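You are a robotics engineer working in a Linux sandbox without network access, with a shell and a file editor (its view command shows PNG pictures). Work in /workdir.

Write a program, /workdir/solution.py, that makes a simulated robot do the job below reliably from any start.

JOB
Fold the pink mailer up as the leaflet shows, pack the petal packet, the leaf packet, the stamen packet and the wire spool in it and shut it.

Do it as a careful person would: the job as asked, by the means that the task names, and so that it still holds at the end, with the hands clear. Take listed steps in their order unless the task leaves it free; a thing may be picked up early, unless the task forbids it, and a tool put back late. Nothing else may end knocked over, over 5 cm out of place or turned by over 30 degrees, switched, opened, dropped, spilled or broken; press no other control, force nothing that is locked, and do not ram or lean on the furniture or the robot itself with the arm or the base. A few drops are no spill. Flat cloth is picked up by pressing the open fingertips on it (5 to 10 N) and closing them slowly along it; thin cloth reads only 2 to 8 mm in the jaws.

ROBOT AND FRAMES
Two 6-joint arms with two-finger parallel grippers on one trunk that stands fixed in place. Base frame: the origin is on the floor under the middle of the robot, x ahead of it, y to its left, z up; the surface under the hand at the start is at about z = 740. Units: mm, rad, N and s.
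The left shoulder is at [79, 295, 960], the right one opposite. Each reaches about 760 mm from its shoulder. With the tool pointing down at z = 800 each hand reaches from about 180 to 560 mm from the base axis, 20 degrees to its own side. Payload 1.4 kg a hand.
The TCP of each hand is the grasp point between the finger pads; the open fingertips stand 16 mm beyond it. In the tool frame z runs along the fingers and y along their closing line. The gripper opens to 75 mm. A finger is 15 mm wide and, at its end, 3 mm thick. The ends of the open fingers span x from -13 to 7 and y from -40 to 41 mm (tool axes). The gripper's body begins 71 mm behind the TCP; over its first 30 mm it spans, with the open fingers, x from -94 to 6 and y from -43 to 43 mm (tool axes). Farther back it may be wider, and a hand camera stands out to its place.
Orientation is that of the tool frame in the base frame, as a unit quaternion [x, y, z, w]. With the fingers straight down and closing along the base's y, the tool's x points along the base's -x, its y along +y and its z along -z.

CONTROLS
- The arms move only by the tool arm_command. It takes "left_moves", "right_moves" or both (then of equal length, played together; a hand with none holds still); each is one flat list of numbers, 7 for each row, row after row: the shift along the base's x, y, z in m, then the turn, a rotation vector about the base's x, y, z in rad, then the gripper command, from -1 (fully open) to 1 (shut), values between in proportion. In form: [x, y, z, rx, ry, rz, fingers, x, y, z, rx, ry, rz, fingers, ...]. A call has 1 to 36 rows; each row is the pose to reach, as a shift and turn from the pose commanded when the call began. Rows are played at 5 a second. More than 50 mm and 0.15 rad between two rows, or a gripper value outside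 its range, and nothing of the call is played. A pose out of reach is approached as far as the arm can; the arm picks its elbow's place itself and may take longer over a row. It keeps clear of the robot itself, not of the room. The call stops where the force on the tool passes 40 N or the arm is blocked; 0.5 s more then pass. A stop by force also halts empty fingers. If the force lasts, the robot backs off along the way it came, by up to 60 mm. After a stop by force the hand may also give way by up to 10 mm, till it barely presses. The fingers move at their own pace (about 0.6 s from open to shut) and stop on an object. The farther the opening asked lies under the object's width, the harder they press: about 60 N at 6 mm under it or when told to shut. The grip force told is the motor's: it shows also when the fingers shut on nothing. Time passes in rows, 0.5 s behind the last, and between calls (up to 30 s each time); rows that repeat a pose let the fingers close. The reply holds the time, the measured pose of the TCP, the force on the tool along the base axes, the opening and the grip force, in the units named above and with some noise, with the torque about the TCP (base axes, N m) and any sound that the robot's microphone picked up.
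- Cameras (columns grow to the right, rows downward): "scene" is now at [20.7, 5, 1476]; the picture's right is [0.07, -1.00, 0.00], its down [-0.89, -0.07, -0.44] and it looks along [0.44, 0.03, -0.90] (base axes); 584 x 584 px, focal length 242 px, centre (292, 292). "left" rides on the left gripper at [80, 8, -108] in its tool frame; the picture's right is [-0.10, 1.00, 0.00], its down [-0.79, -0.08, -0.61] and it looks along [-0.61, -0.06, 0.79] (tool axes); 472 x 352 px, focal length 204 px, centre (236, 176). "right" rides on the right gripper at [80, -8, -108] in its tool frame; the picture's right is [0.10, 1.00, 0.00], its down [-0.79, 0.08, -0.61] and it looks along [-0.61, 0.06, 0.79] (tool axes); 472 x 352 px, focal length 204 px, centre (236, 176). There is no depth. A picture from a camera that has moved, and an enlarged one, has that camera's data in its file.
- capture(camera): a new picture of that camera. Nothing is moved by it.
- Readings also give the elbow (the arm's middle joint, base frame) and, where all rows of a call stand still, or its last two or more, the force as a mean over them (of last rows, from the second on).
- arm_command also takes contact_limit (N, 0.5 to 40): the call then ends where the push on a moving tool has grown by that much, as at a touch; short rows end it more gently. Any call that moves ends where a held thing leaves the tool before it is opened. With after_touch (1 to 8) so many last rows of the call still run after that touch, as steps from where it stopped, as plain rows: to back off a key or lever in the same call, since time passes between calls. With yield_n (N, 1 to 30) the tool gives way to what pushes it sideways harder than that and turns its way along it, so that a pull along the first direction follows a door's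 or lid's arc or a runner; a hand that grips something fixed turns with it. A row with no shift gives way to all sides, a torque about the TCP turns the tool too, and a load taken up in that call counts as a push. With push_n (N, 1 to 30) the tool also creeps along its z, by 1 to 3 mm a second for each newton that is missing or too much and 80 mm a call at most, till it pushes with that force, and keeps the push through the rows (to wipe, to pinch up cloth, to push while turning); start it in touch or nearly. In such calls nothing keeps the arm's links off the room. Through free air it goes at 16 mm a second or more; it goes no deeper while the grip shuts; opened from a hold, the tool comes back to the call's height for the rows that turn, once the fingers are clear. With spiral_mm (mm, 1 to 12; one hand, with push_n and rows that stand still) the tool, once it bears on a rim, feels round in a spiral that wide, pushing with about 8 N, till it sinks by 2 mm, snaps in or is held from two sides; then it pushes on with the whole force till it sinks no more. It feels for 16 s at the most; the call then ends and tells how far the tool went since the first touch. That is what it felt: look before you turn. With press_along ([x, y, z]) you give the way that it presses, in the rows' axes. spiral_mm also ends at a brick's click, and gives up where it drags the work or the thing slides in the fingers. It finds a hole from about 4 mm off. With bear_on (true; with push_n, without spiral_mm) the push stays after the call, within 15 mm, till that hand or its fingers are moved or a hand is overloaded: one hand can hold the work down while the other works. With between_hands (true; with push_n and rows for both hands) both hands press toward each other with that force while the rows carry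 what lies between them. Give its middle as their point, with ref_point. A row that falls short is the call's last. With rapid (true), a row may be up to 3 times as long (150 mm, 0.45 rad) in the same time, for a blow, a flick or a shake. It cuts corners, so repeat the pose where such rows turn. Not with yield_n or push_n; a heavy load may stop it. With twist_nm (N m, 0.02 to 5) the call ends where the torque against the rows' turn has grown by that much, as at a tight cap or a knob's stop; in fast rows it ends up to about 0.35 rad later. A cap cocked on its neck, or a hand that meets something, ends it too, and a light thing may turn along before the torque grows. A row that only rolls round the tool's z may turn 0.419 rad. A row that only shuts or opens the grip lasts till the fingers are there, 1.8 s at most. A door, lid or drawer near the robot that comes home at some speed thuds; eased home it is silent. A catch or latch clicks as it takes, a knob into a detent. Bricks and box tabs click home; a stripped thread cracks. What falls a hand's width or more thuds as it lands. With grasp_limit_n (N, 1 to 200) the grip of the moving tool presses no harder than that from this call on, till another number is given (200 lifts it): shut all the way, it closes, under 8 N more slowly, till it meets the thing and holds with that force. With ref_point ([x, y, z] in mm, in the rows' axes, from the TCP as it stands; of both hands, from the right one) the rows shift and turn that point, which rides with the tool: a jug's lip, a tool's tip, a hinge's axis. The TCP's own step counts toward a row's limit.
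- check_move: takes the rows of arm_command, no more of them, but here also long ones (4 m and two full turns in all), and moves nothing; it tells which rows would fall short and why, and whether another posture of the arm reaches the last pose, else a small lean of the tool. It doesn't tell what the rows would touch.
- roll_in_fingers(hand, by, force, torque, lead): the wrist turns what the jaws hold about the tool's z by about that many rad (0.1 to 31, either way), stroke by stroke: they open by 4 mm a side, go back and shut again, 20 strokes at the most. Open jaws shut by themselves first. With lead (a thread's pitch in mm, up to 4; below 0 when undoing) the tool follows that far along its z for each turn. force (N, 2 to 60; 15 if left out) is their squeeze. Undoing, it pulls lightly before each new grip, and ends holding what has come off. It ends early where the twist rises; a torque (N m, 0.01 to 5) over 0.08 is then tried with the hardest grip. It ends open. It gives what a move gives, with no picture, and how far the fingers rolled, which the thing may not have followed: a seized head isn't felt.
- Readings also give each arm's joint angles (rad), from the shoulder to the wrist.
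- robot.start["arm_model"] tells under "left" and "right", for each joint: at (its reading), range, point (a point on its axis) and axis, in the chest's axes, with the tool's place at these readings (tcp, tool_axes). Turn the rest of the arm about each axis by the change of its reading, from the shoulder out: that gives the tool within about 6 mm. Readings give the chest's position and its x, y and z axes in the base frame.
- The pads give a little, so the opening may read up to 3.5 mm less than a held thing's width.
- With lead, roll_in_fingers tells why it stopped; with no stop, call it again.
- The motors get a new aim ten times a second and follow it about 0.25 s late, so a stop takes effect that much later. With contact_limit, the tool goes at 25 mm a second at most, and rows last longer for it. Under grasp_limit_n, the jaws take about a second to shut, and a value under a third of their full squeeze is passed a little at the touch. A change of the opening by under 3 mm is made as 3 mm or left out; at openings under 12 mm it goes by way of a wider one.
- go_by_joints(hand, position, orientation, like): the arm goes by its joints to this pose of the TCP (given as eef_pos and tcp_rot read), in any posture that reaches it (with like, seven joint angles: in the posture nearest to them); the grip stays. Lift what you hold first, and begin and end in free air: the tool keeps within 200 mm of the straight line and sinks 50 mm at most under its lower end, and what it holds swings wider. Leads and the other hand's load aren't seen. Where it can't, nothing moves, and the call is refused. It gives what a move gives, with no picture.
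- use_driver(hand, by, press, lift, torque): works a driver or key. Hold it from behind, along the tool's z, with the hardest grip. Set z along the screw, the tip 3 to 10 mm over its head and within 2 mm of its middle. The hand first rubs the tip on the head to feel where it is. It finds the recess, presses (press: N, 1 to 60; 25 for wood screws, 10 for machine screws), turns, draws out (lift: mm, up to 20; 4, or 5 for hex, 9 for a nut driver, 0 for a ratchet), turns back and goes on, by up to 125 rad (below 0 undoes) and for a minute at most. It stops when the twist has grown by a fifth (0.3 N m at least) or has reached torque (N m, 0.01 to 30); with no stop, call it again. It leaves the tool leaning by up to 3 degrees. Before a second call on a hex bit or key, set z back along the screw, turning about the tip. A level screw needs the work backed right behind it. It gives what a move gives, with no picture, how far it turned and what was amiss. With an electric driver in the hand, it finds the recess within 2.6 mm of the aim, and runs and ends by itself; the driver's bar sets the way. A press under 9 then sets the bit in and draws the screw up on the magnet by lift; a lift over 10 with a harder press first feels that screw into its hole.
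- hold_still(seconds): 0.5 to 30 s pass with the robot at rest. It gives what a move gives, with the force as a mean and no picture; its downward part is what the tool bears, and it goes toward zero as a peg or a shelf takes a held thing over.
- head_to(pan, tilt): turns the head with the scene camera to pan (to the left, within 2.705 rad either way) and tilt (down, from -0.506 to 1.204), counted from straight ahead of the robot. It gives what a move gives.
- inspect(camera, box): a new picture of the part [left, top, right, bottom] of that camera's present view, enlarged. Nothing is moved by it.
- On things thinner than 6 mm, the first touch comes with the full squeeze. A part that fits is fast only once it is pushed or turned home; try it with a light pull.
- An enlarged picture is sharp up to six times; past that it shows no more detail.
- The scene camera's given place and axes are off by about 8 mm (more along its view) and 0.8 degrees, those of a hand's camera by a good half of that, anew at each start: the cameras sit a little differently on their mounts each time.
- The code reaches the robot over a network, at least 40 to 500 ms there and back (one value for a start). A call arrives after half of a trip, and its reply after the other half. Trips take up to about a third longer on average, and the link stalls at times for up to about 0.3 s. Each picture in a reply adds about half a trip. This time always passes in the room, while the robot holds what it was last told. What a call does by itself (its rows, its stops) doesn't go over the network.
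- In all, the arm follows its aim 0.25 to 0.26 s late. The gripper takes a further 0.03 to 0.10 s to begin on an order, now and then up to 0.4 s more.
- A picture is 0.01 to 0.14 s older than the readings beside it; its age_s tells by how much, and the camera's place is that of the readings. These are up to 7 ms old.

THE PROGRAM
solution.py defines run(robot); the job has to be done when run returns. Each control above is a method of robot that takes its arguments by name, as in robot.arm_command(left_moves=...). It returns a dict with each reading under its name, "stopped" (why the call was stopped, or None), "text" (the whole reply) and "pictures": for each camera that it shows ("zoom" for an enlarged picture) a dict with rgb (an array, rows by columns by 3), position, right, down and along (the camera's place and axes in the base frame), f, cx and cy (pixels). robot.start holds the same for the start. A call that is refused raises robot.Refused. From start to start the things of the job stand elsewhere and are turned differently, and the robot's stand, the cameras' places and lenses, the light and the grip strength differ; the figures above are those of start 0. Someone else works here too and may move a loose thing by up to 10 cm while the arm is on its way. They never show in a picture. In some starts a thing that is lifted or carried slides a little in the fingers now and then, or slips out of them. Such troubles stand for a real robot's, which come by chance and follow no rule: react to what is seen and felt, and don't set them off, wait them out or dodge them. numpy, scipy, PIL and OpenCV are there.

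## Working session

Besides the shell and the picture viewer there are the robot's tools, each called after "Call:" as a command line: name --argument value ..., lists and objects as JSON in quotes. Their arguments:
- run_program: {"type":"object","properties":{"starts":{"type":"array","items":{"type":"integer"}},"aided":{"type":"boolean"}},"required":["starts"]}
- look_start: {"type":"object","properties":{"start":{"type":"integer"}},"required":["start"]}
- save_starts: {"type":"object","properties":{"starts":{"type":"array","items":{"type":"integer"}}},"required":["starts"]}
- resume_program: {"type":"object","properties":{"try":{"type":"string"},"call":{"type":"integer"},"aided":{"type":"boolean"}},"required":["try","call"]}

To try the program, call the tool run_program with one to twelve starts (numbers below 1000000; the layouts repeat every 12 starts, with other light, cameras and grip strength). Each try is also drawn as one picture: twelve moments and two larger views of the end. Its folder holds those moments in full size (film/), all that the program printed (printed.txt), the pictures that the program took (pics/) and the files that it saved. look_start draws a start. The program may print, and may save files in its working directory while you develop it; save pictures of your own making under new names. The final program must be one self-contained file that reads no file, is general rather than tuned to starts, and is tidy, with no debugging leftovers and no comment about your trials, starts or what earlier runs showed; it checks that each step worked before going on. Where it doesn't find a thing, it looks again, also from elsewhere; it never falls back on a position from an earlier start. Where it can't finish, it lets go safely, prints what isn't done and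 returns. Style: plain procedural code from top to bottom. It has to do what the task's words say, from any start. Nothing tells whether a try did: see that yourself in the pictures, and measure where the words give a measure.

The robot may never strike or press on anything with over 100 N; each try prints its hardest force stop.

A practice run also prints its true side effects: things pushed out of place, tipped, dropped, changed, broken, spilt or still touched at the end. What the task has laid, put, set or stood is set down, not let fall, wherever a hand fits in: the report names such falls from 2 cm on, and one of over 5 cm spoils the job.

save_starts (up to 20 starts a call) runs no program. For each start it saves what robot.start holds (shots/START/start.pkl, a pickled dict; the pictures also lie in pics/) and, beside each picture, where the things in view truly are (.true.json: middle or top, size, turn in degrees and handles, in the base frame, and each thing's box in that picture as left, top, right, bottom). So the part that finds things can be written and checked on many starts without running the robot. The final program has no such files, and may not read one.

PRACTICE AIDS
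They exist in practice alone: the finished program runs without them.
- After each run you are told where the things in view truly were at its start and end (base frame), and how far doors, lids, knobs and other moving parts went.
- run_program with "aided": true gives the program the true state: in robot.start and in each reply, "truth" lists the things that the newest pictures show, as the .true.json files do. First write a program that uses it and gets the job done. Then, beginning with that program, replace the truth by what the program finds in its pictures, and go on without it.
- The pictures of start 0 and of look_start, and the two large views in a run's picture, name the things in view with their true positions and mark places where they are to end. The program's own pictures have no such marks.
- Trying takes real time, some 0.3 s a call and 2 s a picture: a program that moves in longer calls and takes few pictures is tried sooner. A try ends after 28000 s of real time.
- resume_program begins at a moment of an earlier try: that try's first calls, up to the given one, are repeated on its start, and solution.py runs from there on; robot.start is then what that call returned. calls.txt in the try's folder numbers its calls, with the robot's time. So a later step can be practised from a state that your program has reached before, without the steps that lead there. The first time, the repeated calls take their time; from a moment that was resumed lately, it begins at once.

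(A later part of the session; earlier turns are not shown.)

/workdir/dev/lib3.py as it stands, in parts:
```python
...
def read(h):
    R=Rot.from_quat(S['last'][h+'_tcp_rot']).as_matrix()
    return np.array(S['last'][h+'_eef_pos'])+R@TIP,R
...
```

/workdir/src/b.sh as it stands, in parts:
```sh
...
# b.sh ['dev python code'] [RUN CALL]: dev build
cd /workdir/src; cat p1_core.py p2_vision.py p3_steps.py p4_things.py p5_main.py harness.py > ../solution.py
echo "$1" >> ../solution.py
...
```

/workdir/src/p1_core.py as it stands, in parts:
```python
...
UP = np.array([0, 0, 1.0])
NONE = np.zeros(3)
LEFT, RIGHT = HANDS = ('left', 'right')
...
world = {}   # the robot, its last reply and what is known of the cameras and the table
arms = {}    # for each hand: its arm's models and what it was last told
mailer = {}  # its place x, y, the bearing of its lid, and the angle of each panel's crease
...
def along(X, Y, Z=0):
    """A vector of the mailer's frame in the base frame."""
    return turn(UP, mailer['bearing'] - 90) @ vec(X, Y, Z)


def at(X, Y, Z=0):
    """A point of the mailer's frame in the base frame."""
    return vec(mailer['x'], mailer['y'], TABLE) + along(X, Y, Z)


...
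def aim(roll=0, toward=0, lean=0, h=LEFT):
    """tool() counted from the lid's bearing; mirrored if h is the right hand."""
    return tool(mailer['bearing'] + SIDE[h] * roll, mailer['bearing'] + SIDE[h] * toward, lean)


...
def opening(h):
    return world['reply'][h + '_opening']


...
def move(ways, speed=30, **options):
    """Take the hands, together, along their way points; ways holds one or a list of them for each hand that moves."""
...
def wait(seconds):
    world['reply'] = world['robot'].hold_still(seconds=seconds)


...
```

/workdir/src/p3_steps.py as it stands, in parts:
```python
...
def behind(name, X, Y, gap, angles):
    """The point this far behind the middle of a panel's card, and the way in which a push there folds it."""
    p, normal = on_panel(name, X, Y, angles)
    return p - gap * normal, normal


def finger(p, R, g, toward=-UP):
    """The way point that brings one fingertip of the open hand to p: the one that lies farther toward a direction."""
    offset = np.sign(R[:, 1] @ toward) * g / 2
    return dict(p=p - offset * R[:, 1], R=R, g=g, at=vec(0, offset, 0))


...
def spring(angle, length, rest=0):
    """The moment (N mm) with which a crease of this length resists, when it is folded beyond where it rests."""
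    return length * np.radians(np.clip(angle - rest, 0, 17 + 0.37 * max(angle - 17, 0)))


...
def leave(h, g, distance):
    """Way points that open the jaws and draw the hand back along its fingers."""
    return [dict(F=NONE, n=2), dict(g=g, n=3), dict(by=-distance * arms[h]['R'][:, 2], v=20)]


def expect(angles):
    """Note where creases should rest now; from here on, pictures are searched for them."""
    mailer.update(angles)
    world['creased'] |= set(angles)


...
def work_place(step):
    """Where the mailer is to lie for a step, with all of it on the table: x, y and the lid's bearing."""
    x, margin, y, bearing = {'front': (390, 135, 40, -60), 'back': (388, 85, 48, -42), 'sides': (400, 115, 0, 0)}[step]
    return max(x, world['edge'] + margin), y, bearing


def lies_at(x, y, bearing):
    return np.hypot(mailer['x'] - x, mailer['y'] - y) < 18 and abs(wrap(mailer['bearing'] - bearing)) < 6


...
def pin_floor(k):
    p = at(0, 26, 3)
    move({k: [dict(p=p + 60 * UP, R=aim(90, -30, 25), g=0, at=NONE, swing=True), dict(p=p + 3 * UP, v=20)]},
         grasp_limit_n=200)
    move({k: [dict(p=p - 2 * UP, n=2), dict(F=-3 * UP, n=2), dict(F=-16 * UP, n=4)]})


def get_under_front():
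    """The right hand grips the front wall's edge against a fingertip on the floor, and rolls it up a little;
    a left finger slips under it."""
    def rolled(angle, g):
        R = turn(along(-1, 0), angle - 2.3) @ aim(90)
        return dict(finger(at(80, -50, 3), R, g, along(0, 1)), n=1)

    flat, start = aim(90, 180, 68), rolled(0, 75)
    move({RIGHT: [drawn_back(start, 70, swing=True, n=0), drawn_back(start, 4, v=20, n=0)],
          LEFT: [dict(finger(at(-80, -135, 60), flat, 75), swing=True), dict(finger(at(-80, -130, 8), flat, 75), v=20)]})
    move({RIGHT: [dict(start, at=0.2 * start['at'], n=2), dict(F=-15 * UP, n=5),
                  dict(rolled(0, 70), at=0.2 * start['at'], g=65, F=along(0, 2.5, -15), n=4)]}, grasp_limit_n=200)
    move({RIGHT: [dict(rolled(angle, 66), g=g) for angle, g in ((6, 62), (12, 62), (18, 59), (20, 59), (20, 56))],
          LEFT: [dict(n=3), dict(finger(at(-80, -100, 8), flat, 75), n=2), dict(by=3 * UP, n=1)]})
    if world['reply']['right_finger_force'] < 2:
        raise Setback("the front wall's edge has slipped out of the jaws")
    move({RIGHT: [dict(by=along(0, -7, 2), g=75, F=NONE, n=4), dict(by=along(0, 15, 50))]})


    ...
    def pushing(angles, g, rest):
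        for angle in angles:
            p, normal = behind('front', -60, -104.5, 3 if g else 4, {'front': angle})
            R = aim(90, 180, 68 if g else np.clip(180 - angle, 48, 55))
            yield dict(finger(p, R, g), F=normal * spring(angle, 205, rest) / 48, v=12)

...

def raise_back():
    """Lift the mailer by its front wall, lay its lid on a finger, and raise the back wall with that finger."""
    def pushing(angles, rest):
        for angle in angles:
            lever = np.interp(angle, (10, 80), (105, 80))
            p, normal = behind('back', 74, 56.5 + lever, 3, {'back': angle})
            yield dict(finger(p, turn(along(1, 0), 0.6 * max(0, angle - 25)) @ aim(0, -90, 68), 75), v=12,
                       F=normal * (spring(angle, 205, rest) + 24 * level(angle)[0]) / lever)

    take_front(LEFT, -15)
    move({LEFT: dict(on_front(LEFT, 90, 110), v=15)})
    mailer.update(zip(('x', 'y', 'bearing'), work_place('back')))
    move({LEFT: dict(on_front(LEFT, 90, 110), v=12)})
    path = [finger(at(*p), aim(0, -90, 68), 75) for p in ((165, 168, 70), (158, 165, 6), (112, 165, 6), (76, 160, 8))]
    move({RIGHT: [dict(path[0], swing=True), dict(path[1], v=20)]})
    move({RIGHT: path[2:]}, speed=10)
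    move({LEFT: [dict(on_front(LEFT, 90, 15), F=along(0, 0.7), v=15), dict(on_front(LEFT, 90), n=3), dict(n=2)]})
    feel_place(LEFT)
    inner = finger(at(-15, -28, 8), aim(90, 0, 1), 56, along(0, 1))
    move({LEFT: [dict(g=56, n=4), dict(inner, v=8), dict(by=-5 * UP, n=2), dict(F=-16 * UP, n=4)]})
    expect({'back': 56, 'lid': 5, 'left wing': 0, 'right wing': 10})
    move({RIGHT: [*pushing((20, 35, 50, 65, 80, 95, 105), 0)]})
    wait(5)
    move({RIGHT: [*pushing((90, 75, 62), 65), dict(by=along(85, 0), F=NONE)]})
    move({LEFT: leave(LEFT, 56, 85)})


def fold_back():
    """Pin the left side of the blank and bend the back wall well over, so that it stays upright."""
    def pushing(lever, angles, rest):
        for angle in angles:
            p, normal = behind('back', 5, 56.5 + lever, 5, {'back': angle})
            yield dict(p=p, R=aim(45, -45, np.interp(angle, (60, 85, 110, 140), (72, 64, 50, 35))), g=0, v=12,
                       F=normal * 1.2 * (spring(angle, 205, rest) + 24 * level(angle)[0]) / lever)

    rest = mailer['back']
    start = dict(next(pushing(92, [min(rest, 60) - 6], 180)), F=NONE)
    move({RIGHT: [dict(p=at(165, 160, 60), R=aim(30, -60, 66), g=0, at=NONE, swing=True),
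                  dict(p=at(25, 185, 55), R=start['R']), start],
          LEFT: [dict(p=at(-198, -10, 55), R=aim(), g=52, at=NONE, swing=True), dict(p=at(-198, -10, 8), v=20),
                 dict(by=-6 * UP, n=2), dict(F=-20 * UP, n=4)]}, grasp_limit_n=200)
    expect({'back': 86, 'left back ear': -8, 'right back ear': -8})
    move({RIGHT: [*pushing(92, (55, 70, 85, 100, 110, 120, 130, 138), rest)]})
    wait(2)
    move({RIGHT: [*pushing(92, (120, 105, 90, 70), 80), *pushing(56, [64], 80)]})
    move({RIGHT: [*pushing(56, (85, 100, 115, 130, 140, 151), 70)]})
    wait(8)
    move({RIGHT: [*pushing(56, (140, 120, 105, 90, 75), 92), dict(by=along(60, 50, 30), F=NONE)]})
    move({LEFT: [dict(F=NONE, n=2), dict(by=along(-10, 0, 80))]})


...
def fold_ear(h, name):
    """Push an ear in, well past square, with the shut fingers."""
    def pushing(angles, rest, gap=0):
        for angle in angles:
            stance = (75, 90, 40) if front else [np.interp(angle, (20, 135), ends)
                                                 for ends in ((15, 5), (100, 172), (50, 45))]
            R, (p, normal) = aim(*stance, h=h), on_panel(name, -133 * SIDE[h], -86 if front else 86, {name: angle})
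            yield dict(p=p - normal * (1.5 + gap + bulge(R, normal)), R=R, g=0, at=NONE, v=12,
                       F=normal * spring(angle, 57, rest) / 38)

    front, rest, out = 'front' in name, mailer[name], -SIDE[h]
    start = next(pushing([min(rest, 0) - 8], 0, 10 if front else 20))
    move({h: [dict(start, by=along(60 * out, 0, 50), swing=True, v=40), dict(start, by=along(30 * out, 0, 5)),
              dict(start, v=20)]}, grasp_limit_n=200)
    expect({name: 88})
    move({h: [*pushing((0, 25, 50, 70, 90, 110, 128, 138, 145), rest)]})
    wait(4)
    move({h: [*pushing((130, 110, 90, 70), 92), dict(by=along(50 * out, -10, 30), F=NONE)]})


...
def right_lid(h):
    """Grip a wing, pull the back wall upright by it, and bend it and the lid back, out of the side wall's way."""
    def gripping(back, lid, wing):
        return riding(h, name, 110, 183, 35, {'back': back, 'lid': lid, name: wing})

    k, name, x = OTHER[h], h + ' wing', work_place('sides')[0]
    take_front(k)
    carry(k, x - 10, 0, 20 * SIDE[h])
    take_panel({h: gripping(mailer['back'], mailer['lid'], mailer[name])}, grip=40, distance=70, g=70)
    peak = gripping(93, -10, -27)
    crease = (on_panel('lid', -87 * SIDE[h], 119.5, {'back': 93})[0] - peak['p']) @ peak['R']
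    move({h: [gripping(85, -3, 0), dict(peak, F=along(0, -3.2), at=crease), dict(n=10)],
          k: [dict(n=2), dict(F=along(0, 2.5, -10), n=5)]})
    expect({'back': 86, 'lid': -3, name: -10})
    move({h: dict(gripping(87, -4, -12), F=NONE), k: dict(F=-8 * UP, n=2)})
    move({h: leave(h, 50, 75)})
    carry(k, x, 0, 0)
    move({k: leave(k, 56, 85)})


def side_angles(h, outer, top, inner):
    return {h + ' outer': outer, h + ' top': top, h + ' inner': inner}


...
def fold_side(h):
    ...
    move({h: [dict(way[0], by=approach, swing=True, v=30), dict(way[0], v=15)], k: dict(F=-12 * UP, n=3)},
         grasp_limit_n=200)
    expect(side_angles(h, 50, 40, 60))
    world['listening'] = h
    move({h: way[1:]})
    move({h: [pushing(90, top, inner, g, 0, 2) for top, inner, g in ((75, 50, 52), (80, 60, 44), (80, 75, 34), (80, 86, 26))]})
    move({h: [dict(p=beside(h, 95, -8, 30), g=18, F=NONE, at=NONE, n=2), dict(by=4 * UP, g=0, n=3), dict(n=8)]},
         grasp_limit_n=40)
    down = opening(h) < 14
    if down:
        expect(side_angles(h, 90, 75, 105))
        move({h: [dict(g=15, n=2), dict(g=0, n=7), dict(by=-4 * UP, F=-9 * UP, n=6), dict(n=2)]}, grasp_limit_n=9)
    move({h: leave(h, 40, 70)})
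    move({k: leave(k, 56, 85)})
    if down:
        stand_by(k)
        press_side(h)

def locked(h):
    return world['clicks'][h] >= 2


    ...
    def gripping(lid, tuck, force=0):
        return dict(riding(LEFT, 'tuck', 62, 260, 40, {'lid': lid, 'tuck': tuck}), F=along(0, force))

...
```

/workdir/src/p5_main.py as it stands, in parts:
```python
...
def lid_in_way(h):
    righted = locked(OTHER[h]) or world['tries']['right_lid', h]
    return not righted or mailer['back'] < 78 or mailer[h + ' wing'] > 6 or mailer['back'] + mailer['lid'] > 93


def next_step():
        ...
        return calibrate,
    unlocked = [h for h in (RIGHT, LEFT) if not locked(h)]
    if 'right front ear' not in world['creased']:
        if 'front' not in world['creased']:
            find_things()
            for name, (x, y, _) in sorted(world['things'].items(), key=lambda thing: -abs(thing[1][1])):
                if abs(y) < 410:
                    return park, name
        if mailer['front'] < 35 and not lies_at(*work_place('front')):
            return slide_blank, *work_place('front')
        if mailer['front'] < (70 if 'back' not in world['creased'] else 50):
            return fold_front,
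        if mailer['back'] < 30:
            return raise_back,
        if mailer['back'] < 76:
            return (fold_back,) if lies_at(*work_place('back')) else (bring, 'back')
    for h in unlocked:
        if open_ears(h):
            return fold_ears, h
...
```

```bash
cd /workdir; for s in 8 9 7; do echo == $s; awk '/STEP fold_back/{f=1} /STEP fold_side/{n++} f&&n<3' runs/045_start$s/log.txt | grep -E "fold_back:(18|20)|right_lid:1[0-4]|fold_side:(2[0-9]|3[0-3])|fold_ear:15.*be|^LOOK.*RO=5.*RI=[4-9]" | cut -c1-150; done
```

```text
== 8
  #160 fold_back:18 r(5,13,40) e(-0,3,7) g0 f12 | K=141 Rbe=-7 Lbe=-7
  #162 fold_back:20 r(65,126,81) e(-0,0,-3) g0 f2 | K=85 Rbe=-7 Lbe=-7
  #175 fold_ear:15 r(59,41,42) e(-8,8,9) g0 f5 | K=70 Rbe=130 x=406 y=7 b=3
  #190 fold_ear:15 l(-58,47,44) e(8,5,6) g0 f4 | K=64 Lbe=145
  #202 right_lid:11 r(108,73,127) e(1,2,1) g2 f1 l(-37,-58,28) e(-0,6,2) g3 f15 | lid=-8 RW=-26 K=90
  #203 right_lid:14 r(111,73,126) e(2,1,-1) g2 f5 l(-37,-58,28) e(0,7,2) g3 f11 | lid=-2 RW=-12 K=85 y=-1
  #227 fold_side:23 r(206,-5,47) e(0,-2,-2) g52 f4 l(-36,-57,28) e(2,3,3) g2 f18 | Rbe=73
  #228 fold_side:27 r(76,-0,66) e(-3,4,4) g52 f5 | Rbe=96 Rfe=89 RO=89 RS=64 RI=36
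  #229 fold_side:28 r(83,2,46) e(-8,10,17) g27 f11 | Rbe=89 RS=46 RI=99
  #230 fold_side:29 r(87,1,44) e(-8,9,10) g20 f2 | RS=39 RI=113
  #239 fold_side:23 r(112,-1,53) e(-5,6,8) g52 f5 l(-36,-57,29) e(3,4,3) g2 f18 | Rbe=95 RO=58 RS=39 RI=75
  #240 fold_side:27 r(69,-3,53) e(-3,5,3) g52 f7 | K=74 Rbe=93 Rfe=90 RO=90 RI=77
  #241 fold_side:28 r(82,-5,41) e(-9,3,12) g28 f15 | Rbe=89 RS=36 RI=110
  #242 fold_side:29 r(85,-7,39) e(-10,1,5) g22 f3 | RS=38 RI=114
LOOK #246 t=578 F=80 K=78 lid=-3 Lfe=90 Lbe=84 LW=-5 RO=50 RS=42 RI=60 Rfe=90 Rbe=96 RW=-10 x=403 y=2 u0.000 | ERR Rbe+21 LW-5 RS+10 RI-7 
== 9
  #244 fold_back:18 r(5,11,42) e(0,1,9) g0 f12 | Rbe=-7 Lbe=-7 K=141
  #246 fold_back:20 r(66,127,80) e(1,1,-5) g0 f3 | Rbe=-8 Lbe=-8 K=85
  #259 fold_ear:15 r(59,39,41) e(-8,7,9) g0 f4 | Rbe=141 K=67
  #274 fold_ear:15 l(-57,49,47) e(9,7,9) g0 f5 | Lbe=144 K=60
  #286 right_lid:11 r(109,72,126) e(2,1,-0) g2 f2 l(-37,-58,27) e(-0,6,2) g2 f14 | RW=-26 K=90 lid=-8
  #287 right_lid:14 r(112,73,125) e(2,0,-2) g2 f5 l(-37,-57,27) e(-0,7,2) g2 f11 | RW=-12 K=85 lid=-2
  #311 fold_side:23 r(207,-6,47) e(0,-3,-3) g52 f3 l(-36,-56,29) e(1,5,4) g2 f19 | Rbe=80
  #312 fold_side:27 r(77,-1,63) e(-2,4,2) g52 f4 | RS=71 RO=89 RI=30 Rbe=93
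  #313 fold_side:28 r(85,0,38) e(-6,8,10) g26 f6 | RS=64 RI=89 Rbe=89
  #314 fold_side:29 r(93,-2,36) e(-2,6,2) g8 f7 | RS=60 RO=90 RI=120
  #332 fold_side:23 r(109,-17,52) e(-2,-3,0) g52 f5 l(-35,-56,30) e(2,7,5) g2 f18 | RS=38 RO=56 RI=77 Rbe=89
  #333 fold_side:27 r(74,-11,50) e(0,2,1) g52 f5 | RO=90 RI=79 Rbe=91
  #334 fold_side:28 r(92,-9,30) e(0,-1,1) g26 f5 | RS=51 RI=112 Rbe=89
  #335 fold_side:29 r(95,-11,29) e(0,-3,-5) g8 f8 | RS=57 RI=122
LOOK #348 t=897 F=78 K=82 Lfe=90 Lbe=86 RO=55 RS=16 RI=92 Rfe=92 Rbe=81 RW=-12 x=405 u0.000 | ERR RS-19 RI+19 
== 7
  #212 fold_back:18 r(4,12,42) e(-1,2,9) g0 f11 | Lbe=-6 Rbe=-6 K=140
  #214 fold_back:20 r(64,126,81) e(-1,1,-3) g0 f3 | Lbe=-6 Rbe=-6 K=85
  #227 fold_ear:15 r(60,40,41) e(-7,8,8) g0 f5 | Rbe=140 K=67
  #242 fold_ear:15 l(-61,49,44) e(6,6,6) g0 f4 | Lbe=144 K=63
  #254 right_lid:11 r(109,73,126) e(1,2,0) g2 f2 l(-36,-57,29) e(1,7,3) g2 f15 | RW=-25 K=90 lid=-7
  #255 right_lid:14 r(110,72,125) e(1,0,-1) g2 f6 l(-36,-57,29) e(1,8,4) g2 f11 | RW=-12 K=86 lid=-2
  #279 fold_side:23 r(204,-11,47) e(0,-3,-2) g52 f3 l(-35,-57,30) e(3,4,4) g2 f19 | 
  #280 fold_side:27 r(75,-5,63) e(-2,4,2) g52 f4 | RO=89 RI=32 RS=68 Rbe=95
  #281 fold_side:28 r(83,-2,39) e(-8,6,11) g26 f8 | RI=93 RS=57 Rbe=89
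  #282 fold_side:29 r(92,-3,37) e(-3,5,3) g9 f5 | RI=123 RS=54
LOOK #295 t=725 F=78 K=84 lid=-2 Lfe=89 Lbe=85 RO=54 RS=14 RI=92 Rfe=90 Rbe=82 RW=-13 x=412 y=2 u0.000 | ERR RI+21 RS-20 
  #300 fold_side:23 r(108,-11,52) e(-2,-1,2) g52 f6 l(-37,-57,30) e(3,5,4) g2 f17 | RO=56 RI=78 RS=37 Rbe=86
  #301 fold_side:27 r(71,-9,50) e(1,2,1) g52 f7 | RO=90 RI=80 Rbe=92
  #302 fold_side:28 r(87,-10,32) e(-4,-2,3) g26 f6 | RI=113 RS=46 Rbe=89
  #303 fold_side:29 r(94,-11,30) e(-1,-3,-4) g8 f8 | RI=123 RS=56
```

```bash
cd /workdir; grep -B6 -A3 "^SETBACK" runs/045_start8/log.txt | cut -c1-200; grep -E "fold_side:3[0-9]" runs/045_start9/log.txt | head -3 | cut -c1-150; grep -B3 "^SETBACK" runs/045_start9/log.txt | cut -c1-160
```

```text
  #117 pin_floor:2 r(1,29,7) e(1,3,1) g0 f2 | 
  #118 pin_floor:4 r(-1,28,9) e(-1,2,8) g0 f23 | F=12 tilt=0
  #119 fold_front:13 l(-58,-42,83) e(2,-1,-1) g75 f6 | F=84
  #120 fold_front:14 l(-62,-123,28) e(-2,2,3) g55 f3 | F=40
  NOTE 121 ['stopped in row 14 (right hand): the force on the tool passed its limit at 40 N (the readings are from after the stop); the commanded pose is now the measured one']
  #121 fold_front:18 l(-60,-41,48) e(-0,-22,16) g14 f2 | F=68 x=410 y=10 b=-60
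SETBACK stopped in row 14 (right hand): the force on the tool passed its limit at 40 N (the readings are from after the stop); the commanded pose is now the measured one
  #122 let_go:7 l(-61,-41,48) e(-0,-0,-0) g39 f1 | F=50 x=412 y=7
  #123 let_go:8 l(-63,-98,101) e(-1,-0,-3) g39 f4 | F=46
  #124 let_go:7 r(0,23,8) e(-1,-6,4) g25 f3 | 
  #315 fold_side:34 r(90,1,41) e(-5,9,11) g9 f18 | 
  #316 fold_side:35 r(95,-49,88) e(-0,-0,0) g40 f4 | RS=36 RO=52 RI=71 Rbe=80 K=81
  #317 fold_side:36 l(-86,-62,96) e(1,1,1) g56 f3 | F=78
  #194 get_under_front:10 r(78,-89,3) e(-2,-4,1) g66 f16 | 
  NOTE 195 ['stopped in row 7 (right hand): the held thing left the tool; the commanded pose is now the measured one']
  #195 get_under_front:12 r(78,-83,13) e(-2,-2,-0) g54 f3 l(-77,-87,46) e(3,-1,0) g75 f0 | F=30 x=403 y=24
SETBACK stopped in row 7 (right hand): the held thing left the tool; the commanded pose is now the measured one
```

```bash
cd /workdir/src; cat > ed.py <<'E'
def sub(f,a,b):
    s=open(f).read(); assert s.count(a)==1,(f,a,s.count(a)); open(f,'w').write(s.replace(a,b))
def cut(f,a,b,new):
    s=open(f).read(); i=s.index(a); j=s.index(b,i) if b else len(s); open(f,'w').write(s[:i]+new+s[j:])
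P1,P2,P3,P4,P5='p1_core.py','p2_vision.py','p3_steps.py','p4_things.py','p5_main.py'
E
python3 - <<'E'
from ed import *
cut(P3,"    move({RIGHT: [dict(start, at=0.2 * start['at'], n=2)","def raise_back",'''    move({RIGHT: [dict(start, at=0.2 * start['at'], n=2), dict(F=-16 * UP, n=5),
                  dict(rolled(0, 70), at=0.2 * start['at'], g=65, n=4)]}, grasp_limit_n=200)
    move({RIGHT: [*(dict(rolled(angle, 66), g=g) for angle, g in ((6, 62), (12, 62), (18, 59), (20, 59), (20, 59))),
                  dict(n=1), dict(by=along(0, -7, 2), g=75, F=NONE, n=4), dict(by=along(0, 15, 50))],
          LEFT: [dict(n=3), dict(finger(at(-80, -98, 7), flat, 75), n=2), dict(n=3), dict(by=3 * UP, n=1)]})


def push_front(angles, R, g, rest):
    for angle in angles:
        p, normal = behind('front', -60, -104.5, 3.5, {'front': angle})
        yield dict(finger(p, R(angle), g), F=normal * 1.2 * spring(angle, 205, rest) / 48, v=12)


def raise_front():
    """Raise the front wall with a finger that lies flat under it."""
    def flat(_):
        return aim(90, 180, 68)

    expect({'front': 46})
    get_under_front()
    pin_floor(RIGHT)
    move({LEFT: [*push_front((25, 35, 50, 65, 80, 95, 102), flat, 75, 0)]})
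    wait(2)
    move({LEFT: [*push_front((80, 65, 50), flat, 75, 50), dict(by=along(0, -50)), dict(by=50 * UP)],
          RIGHT: [dict(n=6), dict(F=NONE, n=2), dict(by=90 * UP)]})


def fold_front():
    """Bend the front wall well over, so that it stays upright."""
    def steeper(angle):
        return aim(90, 180, np.clip(180 - angle, 48, 55))

    rest = mailer['front']
    start = next(push_front([min(rest, 50) - 8], steeper, 0, 180))
    pin_floor(RIGHT)
    move({LEFT: [dict(start, by=along(0, -45, 50), swing=True), dict(start, by=along(0, -35)), dict(start, v=12)]})
    expect({'front': 82})
    move({LEFT: [*push_front((50, 65, 80, 100, 110, 120, 130, 138, 146), steeper, 0, rest)]})
    wait(6)
    move({LEFT: [*push_front((130, 115, 100, 85, 70), steeper, 0, 85), dict(by=along(0, -30, 70))],
          RIGHT: [dict(n=10), dict(F=NONE, n=2), dict(by=90 * UP)]})


''')
sub(P5,'''        if mailer['front'] < 35 and not lies_at(*work_place('front')):
            return slide_blank, *work_place('front')
''','''        if mailer['front'] < 28:
            return (raise_front,) if lies_at(*work_place('front')) else (slide_blank, *work_place('front'))
''')
sub(P3,'''    move({RIGHT: [*pushing(56, (85, 100, 115, 130, 140, 151), 70)]})
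    wait(8)
''','''    move({RIGHT: [*pushing(56, (85, 100, 115, 130, 140, 150, 160), 70)]})
    wait(4)
    move({RIGHT: dict(F=1.5 * arms[RIGHT]['F'], n=4)})
    wait(8)
''')
sub(P3,"expect({'back': 86, 'left back ear': -8, 'right back ear': -8})","expect({'back': 92, 'left back ear': -24, 'right back ear': -24})")
sub(P3,"    move({h: [*pushing((0, 25, 50, 70, 90, 110, 128, 138, 145), rest)]})","    move({h: [*pushing((min(rest, 0), 10, 30, 50, 70, 90, 110, 128, 138, 146), rest)]})")
sub(P3,"    move({h: dict(gripping(87, -4, -12), F=NONE), k:","    move({h: dict(gripping(89, -5, -12), F=along(0, -0.5)), k:")
sub(P3,"expect({'back': 86, 'lid': -3, name: -10})","expect({'back': 88, 'lid': -3, name: -10})")
cut(P3,"    down = opening(h) < 14","def locked",'''    if opening(h) < 14:
        expect(side_angles(h, 90, 75, 105))
        move({h: [dict(g=13, n=2), dict(g=0, n=7), dict(by=-3 * UP, F=-14 * UP, n=6), dict(n=1)]}, grasp_limit_n=8)
    move({h: leave(h, 40, 70)})
    move({k: leave(k, 56, 85)})


''')
sub(P5,"world['tries']['right_lid', h]\n","world['tries']['right_lid', h] > world['tries']['fold_side', h]\n")
E
cd ..; sed -i "s/^    if n=='fold_back': .*/&\n    if n=='fold_side': mailer[step[1]+' outer']=90/" dev/dry2.py; python3 dev/dry2.py 8 fold_ears raise_front fold_front 2>&1 | cut -c1-330 | grep -E "\{|Setback|Not|Error|The|line"; src/b.sh "DEV['zoom']=('shut_lid','fold_wings','set_down')"
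```

```text
raise_front t=95 n=32 {'get_under_front:10 hands': (29, -57, -109, 108)}
fold_ears right t=274 n=74 {'l UNREACH take_panel:2': (8, 0, 0), 'fold_ear:15 hands': (25, 5, -23, 108)}
fold_ears left t=326 n=87 {'take_panel:2 r tuck/arm': -21, 'fold_ear:15 hands': (25, 20, -20, 107)}
The mailer is folded, packed and shut.
```

```bash
cd /workdir; ls; wc -l src/*.py solution.py
```

```text
__pycache__
dev
pics
runs
shots
show_true.py
solution.py
src
start0
v.png
     5 src/ed.py
   103 src/harness.py
   364 src/p1_core.py
   402 src/p2_vision.py
   460 src/p3_steps.py
   123 src/p4_things.py
   133 src/p5_main.py
    20 src/t_open.py
  1586 solution.py
  3196 total
```

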